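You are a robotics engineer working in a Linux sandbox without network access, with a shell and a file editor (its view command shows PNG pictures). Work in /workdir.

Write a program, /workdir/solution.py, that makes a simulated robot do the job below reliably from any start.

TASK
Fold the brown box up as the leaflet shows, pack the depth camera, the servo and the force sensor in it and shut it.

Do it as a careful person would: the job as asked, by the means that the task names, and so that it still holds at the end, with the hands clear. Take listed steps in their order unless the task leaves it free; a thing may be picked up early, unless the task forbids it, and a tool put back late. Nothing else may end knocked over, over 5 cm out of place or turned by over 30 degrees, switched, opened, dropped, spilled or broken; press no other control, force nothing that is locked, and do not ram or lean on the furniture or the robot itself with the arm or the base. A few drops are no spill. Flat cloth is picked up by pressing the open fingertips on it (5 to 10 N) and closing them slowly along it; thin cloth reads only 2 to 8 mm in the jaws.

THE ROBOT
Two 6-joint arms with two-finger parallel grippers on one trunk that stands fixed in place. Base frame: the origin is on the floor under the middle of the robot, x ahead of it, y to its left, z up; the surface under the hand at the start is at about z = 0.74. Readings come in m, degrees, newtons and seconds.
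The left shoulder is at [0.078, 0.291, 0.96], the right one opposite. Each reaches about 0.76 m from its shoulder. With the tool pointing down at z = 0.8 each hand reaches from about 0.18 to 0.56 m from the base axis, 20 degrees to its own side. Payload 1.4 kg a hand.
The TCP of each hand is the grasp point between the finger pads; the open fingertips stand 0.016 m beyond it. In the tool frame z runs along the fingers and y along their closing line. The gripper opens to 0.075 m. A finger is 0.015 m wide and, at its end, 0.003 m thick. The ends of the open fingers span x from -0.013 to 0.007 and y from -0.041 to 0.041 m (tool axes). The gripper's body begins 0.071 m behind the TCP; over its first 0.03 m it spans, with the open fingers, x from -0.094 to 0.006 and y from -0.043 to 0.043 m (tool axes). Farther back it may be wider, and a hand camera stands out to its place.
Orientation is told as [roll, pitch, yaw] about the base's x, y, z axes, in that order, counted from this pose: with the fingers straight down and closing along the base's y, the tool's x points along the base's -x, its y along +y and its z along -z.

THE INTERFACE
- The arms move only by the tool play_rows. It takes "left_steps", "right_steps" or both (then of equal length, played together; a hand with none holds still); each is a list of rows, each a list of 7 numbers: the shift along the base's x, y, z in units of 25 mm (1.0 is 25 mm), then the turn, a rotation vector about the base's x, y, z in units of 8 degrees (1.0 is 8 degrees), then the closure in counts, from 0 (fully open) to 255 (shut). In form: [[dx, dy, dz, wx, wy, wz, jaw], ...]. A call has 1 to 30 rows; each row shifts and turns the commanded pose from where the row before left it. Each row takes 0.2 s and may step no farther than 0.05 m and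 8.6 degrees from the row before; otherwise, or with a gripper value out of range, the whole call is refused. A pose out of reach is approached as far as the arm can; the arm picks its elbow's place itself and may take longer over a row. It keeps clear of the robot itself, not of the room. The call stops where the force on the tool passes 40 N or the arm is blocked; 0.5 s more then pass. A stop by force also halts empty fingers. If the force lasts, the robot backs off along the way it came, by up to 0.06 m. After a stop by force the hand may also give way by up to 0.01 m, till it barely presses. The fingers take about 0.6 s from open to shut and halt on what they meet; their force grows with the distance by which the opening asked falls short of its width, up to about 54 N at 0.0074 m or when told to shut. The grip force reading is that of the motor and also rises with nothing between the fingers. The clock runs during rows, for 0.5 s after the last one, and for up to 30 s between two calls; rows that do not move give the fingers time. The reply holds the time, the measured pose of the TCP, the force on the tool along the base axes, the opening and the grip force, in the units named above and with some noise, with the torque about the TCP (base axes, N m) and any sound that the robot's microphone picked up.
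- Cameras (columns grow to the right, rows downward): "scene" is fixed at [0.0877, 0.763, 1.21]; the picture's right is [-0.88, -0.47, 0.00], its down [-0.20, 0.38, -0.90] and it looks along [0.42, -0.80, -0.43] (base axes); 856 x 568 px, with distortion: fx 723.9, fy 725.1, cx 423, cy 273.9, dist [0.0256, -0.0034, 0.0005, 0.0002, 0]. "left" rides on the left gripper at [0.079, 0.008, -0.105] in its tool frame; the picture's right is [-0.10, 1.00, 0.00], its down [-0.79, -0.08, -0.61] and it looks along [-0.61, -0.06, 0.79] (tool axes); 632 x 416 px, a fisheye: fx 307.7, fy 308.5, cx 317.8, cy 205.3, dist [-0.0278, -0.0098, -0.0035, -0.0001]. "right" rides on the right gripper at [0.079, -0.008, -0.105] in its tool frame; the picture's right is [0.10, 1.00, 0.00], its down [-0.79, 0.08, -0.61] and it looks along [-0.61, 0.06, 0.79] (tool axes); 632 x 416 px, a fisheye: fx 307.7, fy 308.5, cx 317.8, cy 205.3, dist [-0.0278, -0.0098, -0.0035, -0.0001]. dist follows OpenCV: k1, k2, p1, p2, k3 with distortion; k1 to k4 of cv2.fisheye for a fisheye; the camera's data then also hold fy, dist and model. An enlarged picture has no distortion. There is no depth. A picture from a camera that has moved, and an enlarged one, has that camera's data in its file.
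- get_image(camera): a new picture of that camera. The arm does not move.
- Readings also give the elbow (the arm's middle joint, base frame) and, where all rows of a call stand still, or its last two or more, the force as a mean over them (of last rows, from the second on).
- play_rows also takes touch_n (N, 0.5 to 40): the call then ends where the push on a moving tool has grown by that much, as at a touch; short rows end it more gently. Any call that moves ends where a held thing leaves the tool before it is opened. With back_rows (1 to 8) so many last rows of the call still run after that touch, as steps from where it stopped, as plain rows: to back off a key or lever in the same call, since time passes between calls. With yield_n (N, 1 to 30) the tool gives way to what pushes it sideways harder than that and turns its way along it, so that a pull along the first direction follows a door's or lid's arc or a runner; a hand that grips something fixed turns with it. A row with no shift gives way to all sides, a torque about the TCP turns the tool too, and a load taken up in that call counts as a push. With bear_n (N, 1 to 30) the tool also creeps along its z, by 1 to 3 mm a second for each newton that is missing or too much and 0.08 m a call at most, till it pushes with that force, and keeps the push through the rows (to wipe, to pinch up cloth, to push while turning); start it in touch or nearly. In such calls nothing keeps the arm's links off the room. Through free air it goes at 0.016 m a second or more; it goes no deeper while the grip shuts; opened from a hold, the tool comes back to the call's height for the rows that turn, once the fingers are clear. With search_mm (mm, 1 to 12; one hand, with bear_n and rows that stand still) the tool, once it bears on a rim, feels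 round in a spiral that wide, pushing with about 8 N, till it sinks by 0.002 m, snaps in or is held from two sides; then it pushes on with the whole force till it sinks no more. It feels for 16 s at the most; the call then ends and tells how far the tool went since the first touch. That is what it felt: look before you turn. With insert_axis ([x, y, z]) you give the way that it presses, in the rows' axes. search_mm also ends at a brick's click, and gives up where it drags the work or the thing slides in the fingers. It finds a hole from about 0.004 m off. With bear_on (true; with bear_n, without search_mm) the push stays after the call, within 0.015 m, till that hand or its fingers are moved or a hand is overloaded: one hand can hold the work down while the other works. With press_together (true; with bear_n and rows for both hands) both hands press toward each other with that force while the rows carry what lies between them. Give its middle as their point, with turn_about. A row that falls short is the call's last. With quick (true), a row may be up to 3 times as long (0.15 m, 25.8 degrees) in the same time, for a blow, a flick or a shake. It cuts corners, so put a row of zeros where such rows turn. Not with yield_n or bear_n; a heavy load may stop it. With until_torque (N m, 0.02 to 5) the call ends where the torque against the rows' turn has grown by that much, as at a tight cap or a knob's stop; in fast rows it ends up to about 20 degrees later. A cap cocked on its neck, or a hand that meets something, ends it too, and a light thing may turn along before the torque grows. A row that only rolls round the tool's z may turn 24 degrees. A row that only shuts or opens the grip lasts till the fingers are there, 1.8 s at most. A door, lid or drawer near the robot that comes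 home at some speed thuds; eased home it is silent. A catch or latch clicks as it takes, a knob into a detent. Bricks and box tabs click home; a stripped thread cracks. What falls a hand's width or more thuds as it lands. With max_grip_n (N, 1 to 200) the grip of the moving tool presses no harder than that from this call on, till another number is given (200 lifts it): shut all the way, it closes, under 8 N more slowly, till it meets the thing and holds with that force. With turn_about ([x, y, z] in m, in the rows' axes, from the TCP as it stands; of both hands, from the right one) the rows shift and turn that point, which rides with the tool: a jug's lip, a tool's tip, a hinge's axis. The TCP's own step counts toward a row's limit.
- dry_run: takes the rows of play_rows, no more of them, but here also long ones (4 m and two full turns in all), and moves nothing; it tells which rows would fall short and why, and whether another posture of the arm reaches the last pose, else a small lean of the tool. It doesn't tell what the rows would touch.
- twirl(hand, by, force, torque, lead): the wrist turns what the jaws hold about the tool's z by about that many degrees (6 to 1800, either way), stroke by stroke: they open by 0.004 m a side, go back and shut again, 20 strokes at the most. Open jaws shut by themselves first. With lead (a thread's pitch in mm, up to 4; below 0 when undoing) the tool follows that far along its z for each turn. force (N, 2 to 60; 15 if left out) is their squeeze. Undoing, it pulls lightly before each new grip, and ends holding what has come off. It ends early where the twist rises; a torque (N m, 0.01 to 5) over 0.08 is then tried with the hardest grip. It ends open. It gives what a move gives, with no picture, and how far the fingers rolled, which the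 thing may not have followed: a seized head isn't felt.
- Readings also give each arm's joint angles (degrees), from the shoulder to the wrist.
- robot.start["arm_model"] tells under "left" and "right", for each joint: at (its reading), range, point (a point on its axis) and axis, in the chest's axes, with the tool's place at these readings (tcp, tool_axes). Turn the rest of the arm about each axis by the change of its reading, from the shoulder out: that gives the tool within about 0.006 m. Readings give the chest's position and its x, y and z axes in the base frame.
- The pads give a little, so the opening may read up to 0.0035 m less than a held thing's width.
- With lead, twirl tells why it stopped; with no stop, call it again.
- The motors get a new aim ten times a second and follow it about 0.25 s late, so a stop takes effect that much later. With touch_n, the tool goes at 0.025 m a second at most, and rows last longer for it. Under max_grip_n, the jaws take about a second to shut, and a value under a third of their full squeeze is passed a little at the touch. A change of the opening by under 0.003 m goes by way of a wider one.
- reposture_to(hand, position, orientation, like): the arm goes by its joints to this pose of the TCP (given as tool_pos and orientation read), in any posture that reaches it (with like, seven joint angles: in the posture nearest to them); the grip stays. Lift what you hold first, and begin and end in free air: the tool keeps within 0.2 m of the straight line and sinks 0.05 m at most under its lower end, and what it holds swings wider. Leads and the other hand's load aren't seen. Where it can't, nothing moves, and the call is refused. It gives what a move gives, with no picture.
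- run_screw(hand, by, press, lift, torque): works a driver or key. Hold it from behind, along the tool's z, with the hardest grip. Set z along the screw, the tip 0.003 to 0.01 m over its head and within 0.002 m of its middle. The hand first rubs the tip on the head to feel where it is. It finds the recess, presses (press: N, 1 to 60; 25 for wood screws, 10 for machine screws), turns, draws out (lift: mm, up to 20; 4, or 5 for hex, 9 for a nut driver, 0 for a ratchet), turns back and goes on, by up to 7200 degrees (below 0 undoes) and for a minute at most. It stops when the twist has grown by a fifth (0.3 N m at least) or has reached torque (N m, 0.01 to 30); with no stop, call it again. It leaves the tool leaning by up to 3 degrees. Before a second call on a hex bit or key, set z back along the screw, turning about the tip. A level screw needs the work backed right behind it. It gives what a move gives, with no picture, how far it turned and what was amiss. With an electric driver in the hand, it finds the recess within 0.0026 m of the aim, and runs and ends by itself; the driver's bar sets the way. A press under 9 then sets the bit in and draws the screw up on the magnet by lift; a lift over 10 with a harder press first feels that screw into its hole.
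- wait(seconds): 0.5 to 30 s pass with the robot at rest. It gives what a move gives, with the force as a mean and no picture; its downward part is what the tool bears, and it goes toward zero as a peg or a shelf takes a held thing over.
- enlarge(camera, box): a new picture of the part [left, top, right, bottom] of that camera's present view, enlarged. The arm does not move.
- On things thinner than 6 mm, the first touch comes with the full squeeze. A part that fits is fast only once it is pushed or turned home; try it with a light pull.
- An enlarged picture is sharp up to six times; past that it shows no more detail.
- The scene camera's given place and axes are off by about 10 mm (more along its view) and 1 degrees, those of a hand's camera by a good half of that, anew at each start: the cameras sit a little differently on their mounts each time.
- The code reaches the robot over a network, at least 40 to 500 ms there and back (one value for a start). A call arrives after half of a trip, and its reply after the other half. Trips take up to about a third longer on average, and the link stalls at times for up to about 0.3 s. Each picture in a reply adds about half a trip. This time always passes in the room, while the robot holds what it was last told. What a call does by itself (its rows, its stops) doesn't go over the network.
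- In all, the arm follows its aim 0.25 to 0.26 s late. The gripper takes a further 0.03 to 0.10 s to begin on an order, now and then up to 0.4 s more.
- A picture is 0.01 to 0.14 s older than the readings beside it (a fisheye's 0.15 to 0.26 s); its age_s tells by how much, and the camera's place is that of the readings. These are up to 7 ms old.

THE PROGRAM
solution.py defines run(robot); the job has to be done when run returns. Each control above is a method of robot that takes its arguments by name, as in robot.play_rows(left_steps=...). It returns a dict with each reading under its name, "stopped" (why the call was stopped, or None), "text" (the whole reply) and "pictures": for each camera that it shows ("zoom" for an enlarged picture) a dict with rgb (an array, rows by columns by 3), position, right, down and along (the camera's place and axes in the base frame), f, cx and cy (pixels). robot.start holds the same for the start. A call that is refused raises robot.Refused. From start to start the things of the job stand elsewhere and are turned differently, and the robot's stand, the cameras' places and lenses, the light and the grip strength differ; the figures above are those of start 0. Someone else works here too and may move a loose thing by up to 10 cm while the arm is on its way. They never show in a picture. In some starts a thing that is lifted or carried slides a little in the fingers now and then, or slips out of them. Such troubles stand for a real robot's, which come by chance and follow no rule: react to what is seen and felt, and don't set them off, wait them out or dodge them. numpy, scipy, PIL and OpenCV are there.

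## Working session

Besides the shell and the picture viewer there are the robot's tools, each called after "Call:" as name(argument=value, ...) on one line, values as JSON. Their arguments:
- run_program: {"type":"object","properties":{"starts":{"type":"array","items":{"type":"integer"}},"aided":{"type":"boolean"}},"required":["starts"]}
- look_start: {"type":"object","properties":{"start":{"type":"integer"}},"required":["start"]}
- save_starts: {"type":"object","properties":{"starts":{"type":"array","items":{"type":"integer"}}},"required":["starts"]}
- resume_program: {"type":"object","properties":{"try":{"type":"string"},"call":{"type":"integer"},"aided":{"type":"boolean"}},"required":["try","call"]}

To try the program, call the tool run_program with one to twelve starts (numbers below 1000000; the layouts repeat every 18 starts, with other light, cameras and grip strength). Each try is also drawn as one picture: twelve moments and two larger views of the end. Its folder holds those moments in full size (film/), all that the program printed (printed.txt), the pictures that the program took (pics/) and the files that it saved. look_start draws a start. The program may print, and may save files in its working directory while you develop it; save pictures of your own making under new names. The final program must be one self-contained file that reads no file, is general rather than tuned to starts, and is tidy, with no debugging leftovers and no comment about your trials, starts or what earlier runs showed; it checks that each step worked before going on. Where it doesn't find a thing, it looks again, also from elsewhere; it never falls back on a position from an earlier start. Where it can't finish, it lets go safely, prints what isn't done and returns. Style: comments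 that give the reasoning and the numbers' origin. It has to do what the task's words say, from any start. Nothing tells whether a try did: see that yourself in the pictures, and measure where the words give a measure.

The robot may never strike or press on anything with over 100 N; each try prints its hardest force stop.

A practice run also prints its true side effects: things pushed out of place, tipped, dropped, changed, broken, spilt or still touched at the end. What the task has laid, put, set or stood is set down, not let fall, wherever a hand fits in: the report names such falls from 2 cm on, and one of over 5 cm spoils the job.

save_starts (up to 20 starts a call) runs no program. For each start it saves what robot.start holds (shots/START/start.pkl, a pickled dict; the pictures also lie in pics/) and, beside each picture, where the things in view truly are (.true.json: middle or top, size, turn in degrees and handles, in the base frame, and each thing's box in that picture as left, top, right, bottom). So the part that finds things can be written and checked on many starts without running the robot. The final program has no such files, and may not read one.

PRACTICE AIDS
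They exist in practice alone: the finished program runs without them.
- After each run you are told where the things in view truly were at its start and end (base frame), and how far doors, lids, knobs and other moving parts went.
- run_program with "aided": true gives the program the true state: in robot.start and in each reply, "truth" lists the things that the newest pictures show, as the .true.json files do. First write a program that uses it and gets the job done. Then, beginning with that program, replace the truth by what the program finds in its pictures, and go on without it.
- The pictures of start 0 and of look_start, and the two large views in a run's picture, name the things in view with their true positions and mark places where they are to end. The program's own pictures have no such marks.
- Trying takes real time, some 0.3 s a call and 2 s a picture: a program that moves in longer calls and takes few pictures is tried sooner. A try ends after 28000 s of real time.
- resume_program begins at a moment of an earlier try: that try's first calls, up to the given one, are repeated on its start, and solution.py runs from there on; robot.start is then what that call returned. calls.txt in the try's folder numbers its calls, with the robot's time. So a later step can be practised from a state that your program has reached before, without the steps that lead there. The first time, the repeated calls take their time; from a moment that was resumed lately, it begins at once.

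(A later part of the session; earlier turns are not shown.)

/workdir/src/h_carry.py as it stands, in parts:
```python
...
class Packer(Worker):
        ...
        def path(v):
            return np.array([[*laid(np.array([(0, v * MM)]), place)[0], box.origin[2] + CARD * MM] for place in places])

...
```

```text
truly, at the end (base frame, m): brown box middle [0.413, 0.077, 0.741], turned -179.0 degrees; brown box inside top [0.413, 0.076, 0.743], turned -179.0 degrees; brown box wall top middle [0.412, 0.143, 0.787], turned to 81.4 degrees (shut 90.0, open 0.0); brown box front wall middle [0.412, 0.147, 0.764], turned to 89.4 degrees (shut 90.0, open 0.0); brown box inner wall middle [0.412, 0.14, 0.765], turned to 97.6 degrees (shut 90.0, open 0.0); brown box lid flap middle [0.412, 0.135, 0.767], turned to 86.2 degrees (shut 90.0, open 0.0); brown box right side middle [0.322, 0.076, 0.764], turned to 89.2 degrees (shut 90.0, open 0.0); brown box right lid wing middle [0.326, 0.072, 0.769], turned to 88.9 degrees (shut 90.0, open 0.0); brown box lid middle [0.413, 0.07, 0.786], turned to 93.3 degrees (shut 90.0, open 0.0)
truly, parts that move: brown box inner wall turns from 90 (shut) to 0 (open) degrees: 0 at the start, -0.3 to 109.1 on the way, 97.6 at the end; brown box right back ear turns from 90 (shut) to 0 (open) degrees: 0 at the start, -6.2 to 150.1 on the way, 89.6 at the end; brown box wall top turns from 90 (shut) to 0 (open) degrees: -0 at the start, -0.3 to 97.5 on the way, 81.4 at the end; brown box back wall turns from 90 (shut) to 0 (open) degrees: -0 at the start, -1.7 to 90.6 on the way, 87.2 at the end; brown box front wall turns from 90 (shut) to 0 (open) degrees: -0 at the start, -0.3 to 91.1 on the way, 89.4 at the end; brown box right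 side turns from 90 (shut) to 0 (open) degrees: 0 at the start, 0 to 137.6 on the way, 89.2 at the end; brown box right lid wing turns from 90 (shut) to 0 (open) degrees: 0 at the start, 0 to 149.9 on the way, 88.9 at the end; brown box lid turns from 90 (shut) to 0 (open) degrees: -0 at the start, -0.3 to 93.3 on the way, 93.3 at the end
The box is folded, packed and shut.

start 170: the program ran to its end; ended at 2218 s after 1317 calls; force stops 0; side effects: none; picture: runs/076_start170/film.png
truly, at the start (base frame, m): brown box middle [0.519, 0.061, 0.741], turned -154.0 degrees; depth camera middle [0.641, -0.317, 0.75], turned 135.0 degrees; brown box inside top [0.52, 0.059, 0.743], turned -154.0 degrees; servo middle [0.43, 0.274, 0.75], turned -47.0 degrees; force sensor middle [0.315, 0.235, 0.749], turned 98.0 degrees; brown box right front ear middle [0.375, 0.095, 0.741], turned to -0.0 degrees (shut 90.0, open 0.0); brown box inner wall middle [0.456, 0.189, 0.741], turned to 0.0 degrees (shut 90.0, open 0.0); brown box wall top middle [0.467, 0.166, 0.741], turned to -0.0 degrees (shut 90.0, open 0.0); brown box front wall middle [0.479, 0.143, 0.741], turned to -0.0 degrees (shut 90.0, open 0.0); brown box right side middle [0.416, 0.01, 0.741], turned to 0.0 degrees (shut 90.0, open 0.0); brown box right back ear middle [0.457, -0.071, 0.741], turned to 0.0 degrees (shut 90.0, open 0.0); brown box left front ear middle [0.58, 0.196, 0.741], turned to -0.0 degrees (shut 90.0, open 0.0); brown box right lid wing middle [0.505, -0.148, 0.741], turned to 0.0 degrees (shut 90.0, open 0.0); brown box back wall middle [0.559, -0.022, 0.741], turned to -0.0 degrees (shut 90.0, open 0.0); brown box left side middle [0.622, 0.111, 0.741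], turned to 0.0 degrees (shut 90.0, open 0.0); brown box lid middle [0.597, -0.099, 0.741], turned to -0.0 degrees (shut 90.0, open 0.0)
truly, at the end (base frame, m): brown box inside top [0.409, 0.069, 0.743], turned -178.0 degrees; brown box wall top middle [0.407, 0.137, 0.787], turned to 80.2 degrees (shut 90.0, open 0.0); brown box front wall middle [0.407, 0.14, 0.764], turned to 89.4 degrees (shut 90.0, open 0.0); brown box inner wall middle [0.407, 0.133, 0.766], turned to 98.8 degrees (shut 90.0, open 0.0); brown box lid flap middle [0.407, 0.129, 0.769], turned to 86.8 degrees (shut 90.0, open 0.0); brown box right side middle [0.317, 0.068, 0.764], turned to 89.1 degrees (shut 90.0, open 0.0); brown box right lid wing middle [0.322, 0.064, 0.77], turned to 89.5 degrees (shut 90.0, open 0.0); brown box lid middle [0.409, 0.064, 0.787], turned to 92.7 degrees (shut 90.0, open 0.0)
truly, parts that move: brown box right front ear turns from 90 (shut) to 0 (open) degrees: -0 at the start, -10.7 to 149.6 on the way, 89.6 at the end; brown box inner wall turns from 90 (shut) to 0 (open) degrees: 0 at the start, 0 to 109.1 on the way, 98.8 at the end; brown box wall top turns from 90 (shut) to 0 (open) degrees: -0 at the start, -0.2 to 97.9 on the way, 80.2 at the end; brown box front wall turns from 90 (shut) to 0 (open) degrees: -0 at the start, -0.3 to 90.9 on the way, 89.4 at the end; brown box right side turns from 90 (shut) to 0 (open) degrees: 0 at the start, 0 to 139.6 on the way, 89.1 at the end; brown box right back ear turns from 90 (shut) to 0 (open) degrees: 0 at the start, -10.7 to 148.9 on the way, 89.5 at the end; brown box left front ear turns from 90 (shut) to 0 (open) degrees: -0 at the start, -8.8 to 153 on the way, 89.6 at the end; brown box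 right lid wing turns from 90 (shut) to 0 (open) degrees: 0 at the start, 0 to 154.2 on the way, 89.5 at the end
lay the box straight: the box is not as it was expected; looking again
The box is folded, packed and shut.

start 172: the program ran to its end; ended at 2031 s after 1154 calls; force stops 0; side effects: none; picture: runs/076_start172/film.png
truly, at the start (base frame, m): brown box middle [0.493, 0.011, 0.741], turned 176.0 degrees; depth camera middle [0.416, -0.322, 0.75], turned 99.0 degrees; brown box inside top [0.493, 0.009, 0.743], turned 176.0 degrees; servo middle [0.582, 0.249, 0.75], turned 117.0 degrees; force sensor middle [0.451, 0.274, 0.749], turned -155.0 degrees; brown box right lid wing middle [0.376, -0.163, 0.741], turned to 0.0 degrees (shut 90.0, open 0.0); brown box right front ear middle [0.386, 0.113, 0.741], turned to -0.0 degrees (shut 90.0, open 0.0); brown box right back ear middle [0.373, -0.072, 0.741], turned to 0.0 degrees (shut 90.0, open 0.0); brown box inner wall middle [0.503, 0.153, 0.741], turned to 0.0 degrees (shut 90.0, open 0.0); brown box wall top middle [0.501, 0.128, 0.741], turned to -0.0 degrees (shut 90.0, open 0.0); brown box front wall middle [0.499, 0.102, 0.741], turned to -0.0 degrees (shut 90.0, open 0.0); brown box right side middle [0.379, 0.019, 0.741], turned to 0.0 degrees (shut 90.0, open 0.0); brown box lid middle [0.48, -0.167, 0.741], turned to -0.0 degrees (shut 90.0, open 0.0); brown box back wall middle [0.486, -0.081, 0.741], turned to -0.0 degrees (shut 90.0, open 0.0); brown box lid flap middle [0.474, -0.249, 0.741], turned to 0.0 degrees (shut 90.0, open 0.0); brown box left front ear middle [0.613, 0.097, 0.741], turned to -0.0 degrees (shut 90.0, open 0.0)
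truly, at the end (base frame, m): brown box middle [0.412, 0.07, 0.741], turned -179.0 degrees; brown box inside top [0.412, 0.069, 0.743], turned -179.0 degrees; brown box wall top middle [0.411, 0.136, 0.787], turned to 82.9 degrees (shut 90.0, open 0.0); brown box front wall middle [0.411, 0.14, 0.764], turned to 89.4 degrees (shut 90.0, open 0.0); brown box inner wall middle [0.411, 0.133, 0.765], turned to 96.1 degrees (shut 90.0, open 0.0); brown box lid flap middle [0.411, 0.128, 0.768], turned to 86.6 degrees (shut 90.0, open 0.0); brown box right side middle [0.32, 0.069, 0.764], turned to 89.4 degrees (shut 90.0, open 0.0); brown box right lid wing middle [0.326, 0.065, 0.77], turned to 91.7 degrees (shut 90.0, open 0.0); brown box lid middle [0.412, 0.063, 0.786], turned to 92.8 degrees (shut 90.0, open 0.0)
truly, parts that move: brown box right lid wing turns from 90 (shut) to 0 (open) degrees: 0 at the start, 0 to 154.7 on the way, 91.7 at the end; brown box right front ear turns from 90 (shut) to 0 (open) degrees: -0 at the start, -8.4 to 157.2 on the way, 89.6 at the end; brown box right back ear turns from 90 (shut) to 0 (open) degrees: 0 at the start, -8.4 to 149.1 on the way, 89.3 at the end; brown box inner wall turns from 90 (shut) to 0 (open) degrees: 0 at the start, 0 to 109.1 on the way, 96.1 at the end; brown box wall top turns from 90 (shut) to 0 (open) degrees: -0 at the start, -0.2 to 97.6 on the way, 82.9 at the end; brown box front wall turns from 90 (shut) to 0 (open) degrees: -0 at the start, -0.3 to 90.5 on the way, 89.4 at the end; brown box right side turns from 90 (shut) to 0 (open) degrees: 0 at the start, 0 to 138.5 on the way, 89.4 at the end; brown box lid turns from 90 (shut) to 0 (open) degrees: -0 at the start, -0.5 to 92.9 on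 the way, 92.8 at the end
The box is folded, packed and shut.

start 173: the program ran to its end; ended at 1913 s after 1152 calls; force stops 0; side effects: none; picture: runs/076_start173/film.png
truly, at the start (base frame, m): brown box middle [0.453, -0.004, 0.741], turned -24.0 degrees; depth camera middle [0.295, -0.354, 0.75], turned -50.0 degrees; brown box inside top [0.453, -0.002, 0.743], turned -24.0 degrees; servo middle [0.266, 0.202, 0.75], turned 32.0 degrees; force sensor middle [0.45, 0.329, 0.749], turned -95.0 degrees; brown box left front ear middle [0.31, -0.044, 0.741], turned to -0.0 degrees (shut 90.0, open 0.0); brown box inner wall middle [0.395, -0.135, 0.741], turned to 0.0 degrees (shut 90.0, open 0.0); brown box wall top middle [0.406, -0.111, 0.741], turned to -0.0 degrees (shut 90.0, open 0.0); brown box front wall middle [0.416, -0.088, 0.741], turned to -0.0 degrees (shut 90.0, open 0.0); brown box left side middle [0.348, 0.042, 0.741], turned to 0.0 degrees (shut 90.0, open 0.0); brown box left back ear middle [0.385, 0.126, 0.741], turned to 0.0 degrees (shut 90.0, open 0.0); brown box right front ear middle [0.52, -0.136, 0.741], turned to -0.0 degrees (shut 90.0, open 0.0); brown box left lid wing middle [0.43, 0.204, 0.741], turned to 0.0 degrees (shut 90.0, open 0.0); brown box right side middle [0.557, -0.049, 0.741], turned to 0.0 degrees (shut 90.0, open 0.0); brown box back wall middle [0.489, 0.081, 0.741], turned to -0.0 degrees (shut 90.0, open 0.0); brown box lid middle [0.524, 0.16, 0.741], turned to -0.0 degrees (shut 90.0, open 0.0)
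truly, at the end (base frame, m): brown box wall top middle [0.409, -0.137, 0.787], turned to 82.0 degrees (shut 90.0, open 0.0); brown box front wall middle [0.409, -0.14, 0.764], turned to 89.4 degrees (shut 90.0, open 0.0); brown box inner wall middle [0.409, -0.133, 0.765], turned to 97.0 degrees (shut 90.0, open 0.0); brown box lid flap middle [0.409, -0.129, 0.768], turned to 86.7 degrees (shut 90.0, open 0.0); brown box left side middle [0.319, -0.068, 0.764], turned to 89.2 degrees (shut 90.0, open 0.0); brown box left lid wing middle [0.324, -0.064, 0.77], turned to 90.5 degrees (shut 90.0, open 0.0); brown box lid middle [0.411, -0.064, 0.786], turned to 92.8 degrees (shut 90.0, open 0.0)
truly, parts that move: brown box left front ear turns from 90 (shut) to 0 (open) degrees: -0 at the start, -8.8 to 154.5 on the way, 89.6 at the end; brown box inner wall turns from 90 (shut) to 0 (open) degrees: 0 at the start, -0.2 to 110 on the way, 97 at the end; brown box wall top turns from 90 (shut) to 0 (open) degrees: -0 at the start, -0.7 to 97.1 on the way, 82 at the end; brown box front wall turns from 90 (shut) to 0 (open) degrees: -0 at the start, -0.3 to 91 on the way, 89.4 at the end; brown box left side turns from 90 (shut) to 0 (open) degrees: 0 at the start, 0 to 138.7 on the way, 89.2 at the end; brown box left back ear turns from 90 (shut) to 0 (open) degrees: 0 at the start, -8.8 to 150.1 on the way, 89.5 at the end; brown box right front ear turns from 90 (shut) to 0 (open) degrees: -0 at the start, -9.7 to 157.5 on the way, 89.6 at the end; brown box left lid wing turns from 90 (shut) to 0 (open) degrees: 0 at the start, 0 to 154.6 on the way, 90.5 at the end
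The box is folded, packed and shut.

start 174: the program ran to its end; ended at 2100 s after 1297 calls; force stops 0; side effects: none; picture: runs/076_start174/film.png
truly, at the start (base frame, m): brown box middle [0.445, -0.088, 0.741], turned 174.0 degrees; depth camera middle [0.4, -0.495, 0.75], turned -95.0 degrees; brown box inside top [0.445, -0.09, 0.743], turned 174.0 degrees; servo middle [0.335, 0.106, 0.75], turned 89.0 degrees; force sensor middle [0.443, 0.105, 0.749], turned -168.0 degrees; brown box lid middle [0.427, -0.266, 0.741], turned to -0.0 degrees (shut 90.0, open 0.0); brown box back wall middle [0.436, -0.179, 0.741], turned to -0.0 degrees (shut 90.0, open 0.0); brown box right lid wing middle [0.323, -0.258, 0.741], turned to 0.0 degrees (shut 90.0, open 0.0); brown box right back ear middle [0.322, -0.167, 0.741], turned to 0.0 degrees (shut 90.0, open 0.0); brown box right front ear middle [0.341, 0.017, 0.741], turned to -0.0 degrees (shut 90.0, open 0.0); brown box lid flap middle [0.418, -0.347, 0.741], turned to 0.0 degrees (shut 90.0, open 0.0); brown box right side middle [0.331, -0.076, 0.741], turned to 0.0 degrees (shut 90.0, open 0.0); brown box left lid wing middle [0.53, -0.279, 0.741], turned to 0.0 degrees (shut 90.0, open 0.0); brown box left back ear middle [0.549, -0.191, 0.741], turned to 0.0 degrees (shut 90.0, open 0.0); brown box wall top middle [0.457, 0.029, 0.741], turned to -0.0 degrees (shut 90.0, open 0.0); brown box inner wall middle [0.46, 0.054, 0.741], turned to 0.0 degrees (shut 90.0, open 0.0)
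truly, at the end (base frame, m): brown box inside top [0.416, 0.064, 0.743], turned -180.0 degrees; brown box wall top middle [0.415, 0.132, 0.787], turned to 84.3 degrees (shut 90.0, open 0.0); brown box front wall middle [0.415, 0.135, 0.764], turned to 89.4 degrees (shut 90.0, open 0.0); brown box inner wall middle [0.415, 0.128, 0.765], turned to 95.8 degrees (shut 90.0, open 0.0); brown box lid flap middle [0.415, 0.124, 0.766], turned to 84.8 degrees (shut 90.0, open 0.0); brown box right side middle [0.324, 0.065, 0.764], turned to 89.3 degrees (shut 90.0, open 0.0); brown box right lid wing middle [0.329, 0.061, 0.769], turned to 90.5 degrees (shut 90.0, open 0.0); brown box lid middle [0.416, 0.059, 0.785], turned to 93.6 degrees (shut 90.0, open 0.0)
truly, parts that move: brown box lid turns from 90 (shut) to 0 (open) degrees: -0 at the start, -0.6 to 93.6 on the way, 93.6 at the end; brown box back wall turns from 90 (shut) to 0 (open) degrees: -0 at the start, -0.7 to 90.6 on the way, 87.3 at the end; brown box right lid wing turns from 90 (shut) to 0 (open) degrees: 0 at the start, 0 to 152.8 on the way, 90.5 at the end; brown box right back ear turns from 90 (shut) to 0 (open) degrees: 0 at the start, -11 to 149.3 on the way, 89.3 at the end; brown box right front ear turns from 90 (shut) to 0 (open) degrees: -0 at the start, -11 to 150.2 on the way, 89.6 at the end; brown box lid flap turns from 90 (shut) to 0 (open) degrees: 0 at the start, 0 to 108.5 on the way, 84.8 at the end; brown box right side turns from 90 (shut) to 0 (open) degrees: 0 at the start, 0 to 139.7 on the way, 89.3 at the end; brown box left lid wing turns from 90 (shut) to 0 (open) degrees: 0 at the start, 0 to 159.1 on the way, 94.4 at the end
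The box is folded, packed and shut.

start 175: the program ran to its end; ended at 2007 s after 1148 calls; force stops 1, the hardest at 40 N; side effects: none; picture: runs/076_start175/film.png
truly, at the start (base frame, m): brown box middle [0.408, -0.125, 0.741], turned 169.0 degrees; depth camera middle [0.255, -0.418, 0.75], turned 14.0 degrees; brown box inside top [0.407, -0.127, 0.743], turned 169.0 degrees; servo middle [0.341, 0.161, 0.75], turned 70.0 degrees; force sensor middle [0.219, 0.08, 0.749], turned -134.0 degrees; brown box right lid wing middle [0.271, -0.283, 0.741], turned to 0.0 degrees (shut 90.0, open 0.0); brown box right back ear middle [0.278, -0.193, 0.741], turned to 0.0 degrees (shut 90.0, open 0.0); brown box right front ear middle [0.314, -0.011, 0.741], turned to -0.0 degrees (shut 90.0, open 0.0); brown box lid middle [0.373, -0.3, 0.741], turned to -0.0 degrees (shut 90.0, open 0.0); brown box back wall middle [0.39, -0.215, 0.741], turned to -0.0 degrees (shut 90.0, open 0.0); brown box lid flap middle [0.357, -0.381, 0.741], turned to 0.0 degrees (shut 90.0, open 0.0); brown box right side middle [0.296, -0.103, 0.741], turned to 0.0 degrees (shut 90.0, open 0.0); brown box inner wall middle [0.435, 0.015, 0.741], turned to 0.0 degrees (shut 90.0, open 0.0); brown box wall top middle [0.43, -0.01, 0.741], turned to -0.0 degrees (shut 90.0, open 0.0); brown box front wall middle [0.425, -0.035, 0.741], turned to -0.0 degrees (shut 90.0, open 0.0); brown box left lid wing middle [0.474, -0.323, 0.741], turned to 0.0 degrees (shut 90.0, open 0.0)
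truly, at the end (base frame, m): brown box middle [0.413, 0.077, 0.741], turned -179.0 degrees; brown box wall top middle [0.412, 0.143, 0.787], turned to 83.5 degrees (shut 90.0, open 0.0); brown box front wall middle [0.412, 0.146, 0.764], turned to 89.4 degrees (shut 90.0, open 0.0); brown box inner wall middle [0.412, 0.139, 0.765], turned to 95.5 degrees (shut 90.0, open 0.0); brown box lid flap middle [0.412, 0.135, 0.768], turned to 86.4 degrees (shut 90.0, open 0.0); brown box right side middle [0.321, 0.076, 0.764], turned to 89.2 degrees (shut 90.0, open 0.0); brown box right lid wing middle [0.326, 0.071, 0.769], turned to 90.2 degrees (shut 90.0, open 0.0); brown box lid middle [0.413, 0.07, 0.786], turned to 93.1 degrees (shut 90.0, open 0.0)
truly, parts that move: brown box right lid wing turns from 90 (shut) to 0 (open) degrees: 0 at the start, 0 to 153.4 on the way, 90.2 at the end; brown box right back ear turns from 90 (shut) to 0 (open) degrees: 0 at the start, -9.3 to 147.3 on the way, 89.5 at the end; brown box right front ear turns from 90 (shut) to 0 (open) degrees: -0 at the start, -9.3 to 156.4 on the way, 89.6 at the end; brown box lid turns from 90 (shut) to 0 (open) degrees: -0 at the start, -0.5 to 93.1 on the way, 93.1 at the end; brown box back wall turns from 90 (shut) to 0 (open) degrees: -0 at the start, -0.6 to 90.6 on the way, 87.2 at the end; brown box lid flap turns from 90 (shut) to 0 (open) degrees: 0 at the start, 0 to 108.7 on the way, 86.4 at the end; brown box right side turns from 90 (shut) to 0 (open) degrees: 0 at the start, 0 to 138.9 on the way, 89.2 at the end; brown box inner wall turns from 90 (shut) to 0 (open) degrees: 0 at the start, 0 to 109.6 on the way, 95.5 at the end
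The box is folded, packed and shut.

start 176: the program ran to its end; ended at 2058 s after 1109 calls; force stops 0; side effects: none; picture: runs/076_start176/film.png
truly, at the start (base frame, m): brown box middle [0.411, 0.175, 0.741], turned -153.0 degrees; depth camera middle [0.312, -0.189, 0.75], turned 159.0 degrees; brown box inside top [0.412, 0.174, 0.743], turned -153.0 degrees; servo middle [0.294, 0.412, 0.75], turned 102.0 degrees; force sensor middle [0.386, 0.39, 0.749], turned 120.0 degrees; brown box right back ear middle [0.351, 0.042, 0.741], turned to 0.0 degrees (shut 90.0, open 0.0); brown box inner wall middle [0.346, 0.303, 0.741], turned to 0.0 degrees (shut 90.0, open 0.0); brown box right side middle [0.309, 0.123, 0.741], turned to 0.0 degrees (shut 90.0, open 0.0); brown box wall top middle [0.357, 0.28, 0.741], turned to -0.0 degrees (shut 90.0, open 0.0); brown box right lid wing middle [0.401, -0.033, 0.741], turned to 0.0 degrees (shut 90.0, open 0.0); brown box front wall middle [0.369, 0.257, 0.741], turned to -0.0 degrees (shut 90.0, open 0.0); brown box left front ear middle [0.469, 0.311, 0.741], turned to -0.0 degrees (shut 90.0, open 0.0); brown box right front ear middle [0.267, 0.207, 0.741], turned to -0.0 degrees (shut 90.0, open 0.0); brown box back wall middle [0.453, 0.094, 0.741], turned to -0.0 degrees (shut 90.0, open 0.0); brown box lid middle [0.492, 0.017, 0.741], turned to -0.0 degrees (shut 90.0, open 0.0); brown box lid flap middle [0.53, -0.056, 0.741], turned to 0.0 degrees (shut 90.0, open 0.0)
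truly, at the end (base frame, m): brown box middle [0.418, 0.068, 0.741], turned -178.0 degrees; brown box inside top [0.419, 0.066, 0.743], turned -178.0 degrees; brown box wall top middle [0.416, 0.134, 0.787], turned to 83.0 degrees (shut 90.0, open 0.0); brown box front wall middle [0.416, 0.137, 0.764], turned to 89.4 degrees (shut 90.0, open 0.0); brown box inner wall middle [0.416, 0.13, 0.765], turned to 96.7 degrees (shut 90.0, open 0.0); brown box lid flap middle [0.417, 0.126, 0.766], turned to 85.0 degrees (shut 90.0, open 0.0); brown box right side middle [0.327, 0.065, 0.764], turned to 89.3 degrees (shut 90.0, open 0.0); brown box right lid wing middle [0.331, 0.06, 0.768], turned to 88.3 degrees (shut 90.0, open 0.0); brown box lid middle [0.419, 0.061, 0.785], turned to 93.8 degrees (shut 90.0, open 0.0)
truly, parts that move: brown box right back ear turns from 90 (shut) to 0 (open) degrees: 0 at the start, -8.5 to 148.8 on the way, 89.5 at the end; brown box inner wall turns from 90 (shut) to 0 (open) degrees: 0 at the start, -0.1 to 109.3 on the way, 96.7 at the end; brown box right side turns from 90 (shut) to 0 (open) degrees: 0 at the start, 0 to 138.5 on the way, 89.3 at the end; brown box wall top turns from 90 (shut) to 0 (open) degrees: -0 at the start, -1.7 to 97.8 on the way, 83 at the end; brown box right lid wing turns from 90 (shut) to 0 (open) degrees: 0 at the start, 0 to 149.7 on the way, 88.3 at the end; brown box front wall turns from 90 (shut) to 0 (open) degrees: -0 at the start, -0.6 to 90.7 on the way, 89.4 at the end; brown box left front ear turns from 90 (shut) to 0 (open) degrees: -0 at the start, -6.6 to 154.4 on the way, 89.6 at the end; brown box right front ear turns from 90 (shut) to 0 (open) degrees: -0 at the start, -8.5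 to 157 on the way, 89.6 at the end
The box is folded, packed and shut.

start 177: the program ran to its end; ended at 2412 s after 1270 calls; force stops 1, the hardest at 40 N; side effects: none; picture: runs/076_start177/film.png
truly, at the start (base frame, m): brown box middle [0.471, 0.121, 0.741], turned 149.0 degrees; depth camera middle [0.448, -0.325, 0.75], turned 0.0 degrees; brown box inside top [0.471, 0.12, 0.743], turned 149.0 degrees; servo middle [0.664, 0.267, 0.75], turned -82.0 degrees; force sensor middle [0.397, 0.311, 0.749], turned -55.0 degrees; brown box lid flap middle [0.337, -0.102, 0.741], turned to 0.0 degrees (shut 90.0, open 0.0); brown box lid middle [0.379, -0.031, 0.741], turned to -0.0 degrees (shut 90.0, open 0.0); brown box right side middle [0.374, 0.18, 0.741], turned to 0.0 degrees (shut 90.0, open 0.0); brown box right lid wing middle [0.289, 0.02, 0.741], turned to 0.0 degrees (shut 90.0, open 0.0); brown box right front ear middle [0.422, 0.261, 0.741], turned to -0.0 degrees (shut 90.0, open 0.0); brown box right back ear middle [0.327, 0.102, 0.741], turned to 0.0 degrees (shut 90.0, open 0.0); brown box left lid wing middle [0.467, -0.087, 0.741], turned to 0.0 degrees (shut 90.0, open 0.0); brown box back wall middle [0.424, 0.043, 0.741], turned to -0.0 degrees (shut 90.0, open 0.0); brown box front wall middle [0.519, 0.2, 0.741], turned to -0.0 degrees (shut 90.0, open 0.0); brown box left back ear middle [0.522, -0.015, 0.741], turned to 0.0 degrees (shut 90.0, open 0.0); brown box wall top middle [0.532, 0.222, 0.741], turned to -0.0 degrees (shut 90.0, open 0.0)
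truly, at the end (base frame, m): brown box middle [0.409, 0.069, 0.741], turned -179.0 degrees; brown box wall top middle [0.409, 0.135, 0.787], turned to 84.0 degrees (shut 90.0, open 0.0); brown box front wall middle [0.409, 0.138, 0.764], turned to 89.5 degrees (shut 90.0, open 0.0); brown box inner wall middle [0.409, 0.131, 0.765], turned to 96.5 degrees (shut 90.0, open 0.0); brown box lid flap middle [0.409, 0.127, 0.767], turned to 84.6 degrees (shut 90.0, open 0.0); brown box right side middle [0.318, 0.068, 0.764], turned to 89.8 degrees (shut 90.0, open 0.0); brown box right lid wing middle [0.322, 0.063, 0.769], turned to 89.8 degrees (shut 90.0, open 0.0); brown box lid middle [0.409, 0.061, 0.786], turned to 93.4 degrees (shut 90.0, open 0.0)
truly, parts that move: brown box lid flap turns from 90 (shut) to 0 (open) degrees: 0 at the start, 0 to 108.5 on the way, 84.6 at the end; brown box lid turns from 90 (shut) to 0 (open) degrees: -0 at the start, -0.4 to 93.4 on the way, 93.4 at the end; brown box right side turns from 90 (shut) to 0 (open) degrees: 0 at the start, 0 to 138.4 on the way, 89.8 at the end; brown box right lid wing turns from 90 (shut) to 0 (open) degrees: 0 at the start, 0 to 152.7 on the way, 89.8 at the end; brown box right front ear turns from 90 (shut) to 0 (open) degrees: -0 at the start, -9.5 to 148.7 on the way, 89.6 at the end; brown box right back ear turns from 90 (shut) to 0 (open) degrees: 0 at the start, -9.5 to 150.2 on the way, 89.4 at the end; brown box left lid wing turns from 90 (shut) to 0 (open) degrees: 0 at the start, 0 to 154.7 on the way, 91.5 at the end; brown box back wall turns from 90 (shut) to 0 (open) degrees: -0 at the start, -0.7 to 90.6 on the way, 87.2 at the end
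lay the box straight: the box is not as it was expected; looking again
The box is folded, packed and shut.

start 179: the program ran to its end; ended at 2621 s after 1298 calls; force stops 0; side effects: none; picture: runs/076_start179/film.png
truly, at the start (base frame, m): brown box middle [0.486, 0.037, 0.741], turned 153.0 degrees; depth camera middle [0.566, -0.294, 0.75], turned 173.0 degrees; brown box inside top [0.485, 0.036, 0.743], turned 153.0 degrees; servo middle [0.688, 0.246, 0.75], turned 53.0 degrees; force sensor middle [0.47, 0.27, 0.749], turned -67.0 degrees; brown box right lid wing middle [0.311, -0.077, 0.741], turned to 0.0 degrees (shut 90.0, open 0.0); brown box right back ear middle [0.343, 0.008, 0.741], turned to 0.0 degrees (shut 90.0, open 0.0); brown box lid middle [0.405, -0.122, 0.741], turned to -0.0 degrees (shut 90.0, open 0.0); brown box lid flap middle [0.367, -0.195, 0.741], turned to 0.0 degrees (shut 90.0, open 0.0); brown box back wall middle [0.444, -0.045, 0.741], turned to -0.0 degrees (shut 90.0, open 0.0); brown box right side middle [0.384, 0.089, 0.741], turned to 0.0 degrees (shut 90.0, open 0.0); brown box left lid wing middle [0.496, -0.171, 0.741], turned to 0.0 degrees (shut 90.0, open 0.0); brown box left back ear middle [0.546, -0.096, 0.741], turned to 0.0 degrees (shut 90.0, open 0.0); brown box right front ear middle [0.427, 0.173, 0.741], turned to -0.0 degrees (shut 90.0, open 0.0); brown box left side middle [0.587, -0.015, 0.741], turned to 0.0 degrees (shut 90.0, open 0.0); brown box front wall middle [0.527, 0.119, 0.741], turned to -0.0 degrees (shut 90.0, open 0.0)
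truly, at the end (base frame, m): brown box middle [0.431, 0.063, 0.741], turned -179.0 degrees; brown box inside top [0.431, 0.062, 0.743], turned -179.0 degrees; brown box wall top middle [0.429, 0.129, 0.787], turned to 82.5 degrees (shut 90.0, open 0.0); brown box front wall middle [0.429, 0.133, 0.764], turned to 89.4 degrees (shut 90.0, open 0.0); brown box inner wall middle [0.429, 0.126, 0.765], turned to 96.9 degrees (shut 90.0, open 0.0); brown box lid flap middle [0.429, 0.121, 0.765], turned to 85.1 degrees (shut 90.0, open 0.0); brown box right side middle [0.34, 0.061, 0.764], turned to 91.0 degrees (shut 90.0, open 0.0); brown box right lid wing middle [0.344, 0.056, 0.768], turned to 90.5 degrees (shut 90.0, open 0.0)
truly, parts that move: brown box right lid wing turns from 90 (shut) to 0 (open) degrees: 0 at the start, 0 to 152.2 on the way, 90.5 at the end; brown box right back ear turns from 90 (shut) to 0 (open) degrees: 0 at the start, -9 to 147.1 on the way, 89.4 at the end; brown box lid turns from 90 (shut) to 0 (open) degrees: -0 at the start, -0.4 to 94.1 on the way, 94.1 at the end; brown box lid flap turns from 90 (shut) to 0 (open) degrees: 0 at the start, 0 to 109.9 on the way, 85.1 at the end; brown box back wall turns from 90 (shut) to 0 (open) degrees: -0 at the start, -0.7 to 90.6 on the way, 87.3 at the end; brown box right side turns from 90 (shut) to 0 (open) degrees: 0 at the start, 0 to 138.7 on the way, 91 at the end; brown box left lid wing turns from 90 (shut) to 0 (open) degrees: 0 at the start, 0 to 158.7 on the way, 93.9 at the end; brown box left back ear turns from 90 (shut) to 0 (open) degrees: 0 at the start, -11.5 to 150.7 on the way, 89.4 at the end
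The box is folded, packed and shut.
```

```bash
cd /workdir && ls runs/076_start163 runs/076_start163/film && ls runs/076_start163/pics/*.png | sed 's/.*\///' | sort -n | tail -22 | tr '\n' ' '; cat runs/076_start*/printed.txt | sort | uniq -c
```

```text
runs/076_start163:
calls.txt
film
film.png
pics
printed.txt
solution.py

runs/076_start163/film:
00_0s.png
01_61s.png
02_119s.png
03_189s.png
04_294s.png
05_464s.png
06_711s.png
07_877s.png
08_1079s.png
09_1327s.png
10_1632s.png
11_1974s.png
1148_left.png 1153_right.png 1163_right.png 1170_right.png 1175_left.png 1185_left.png 1196_left.png 1199_left.png 1208_left.png 1217_left.png 1220_left.png 1241_left.png 1256_left.png 1273_left.png 1281_left.png 1282_right.png 1285_left.png 1286_right.png 1289_left.png 1290_right.png 1293_left.png 1294_right.png      12 The box is folded, packed and shut.
      2 lay the box straight: the box is not as it was expected; looking again
```

```bash
cd /workdir && cat > chk.py <<'E'
import glob,sys,os,cv2,numpy as np
run=sys.argv[1]; A=[];B=[]
for d in sorted(glob.glob(f'runs/{run}_start*')):
    P=sorted((int(os.path.basename(f).split('_')[0]),os.path.basename(f).split('_')[1],f) for f in glob.glob(d+'/pics/*.png'))[:-8]
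    k=max(i for i in range(1,len(P)-2) if P[i+1][0]-P[i][0]<=8 and 5<P[i][0]-P[i-1][0]<16 and P[i+2][0]-P[i+1][0]>14)
    im=cv2.imread(P[k][2])[0:330,110:530]; cv2.putText(im,d[-3:],(5,25),0,0.9,(0,0,255),2); A.append(im)
    im=cv2.imread(sorted(glob.glob(d+'/film/*.png'))[-1]); 
    L=sorted((int(os.path.basename(f).split('_')[0]),f) for f in glob.glob(d+'/pics/*.png'))
    im=cv2.resize(im,(420,280)); cv2.putText(im,d[-3:],(5,25),0,0.9,(0,0,255),2); B.append(im)
for n,I in (('packed',A),('ends',B)):
    while len(I)%4: I.append(I[0]*0)
    cv2.imwrite(f'chk_{run}_{n}.png',np.vstack([np.hstack(I[i:i+4]) for i in range(0,len(I),4)]))
E
python3 chk.py 076
```

```text
(no output)
```

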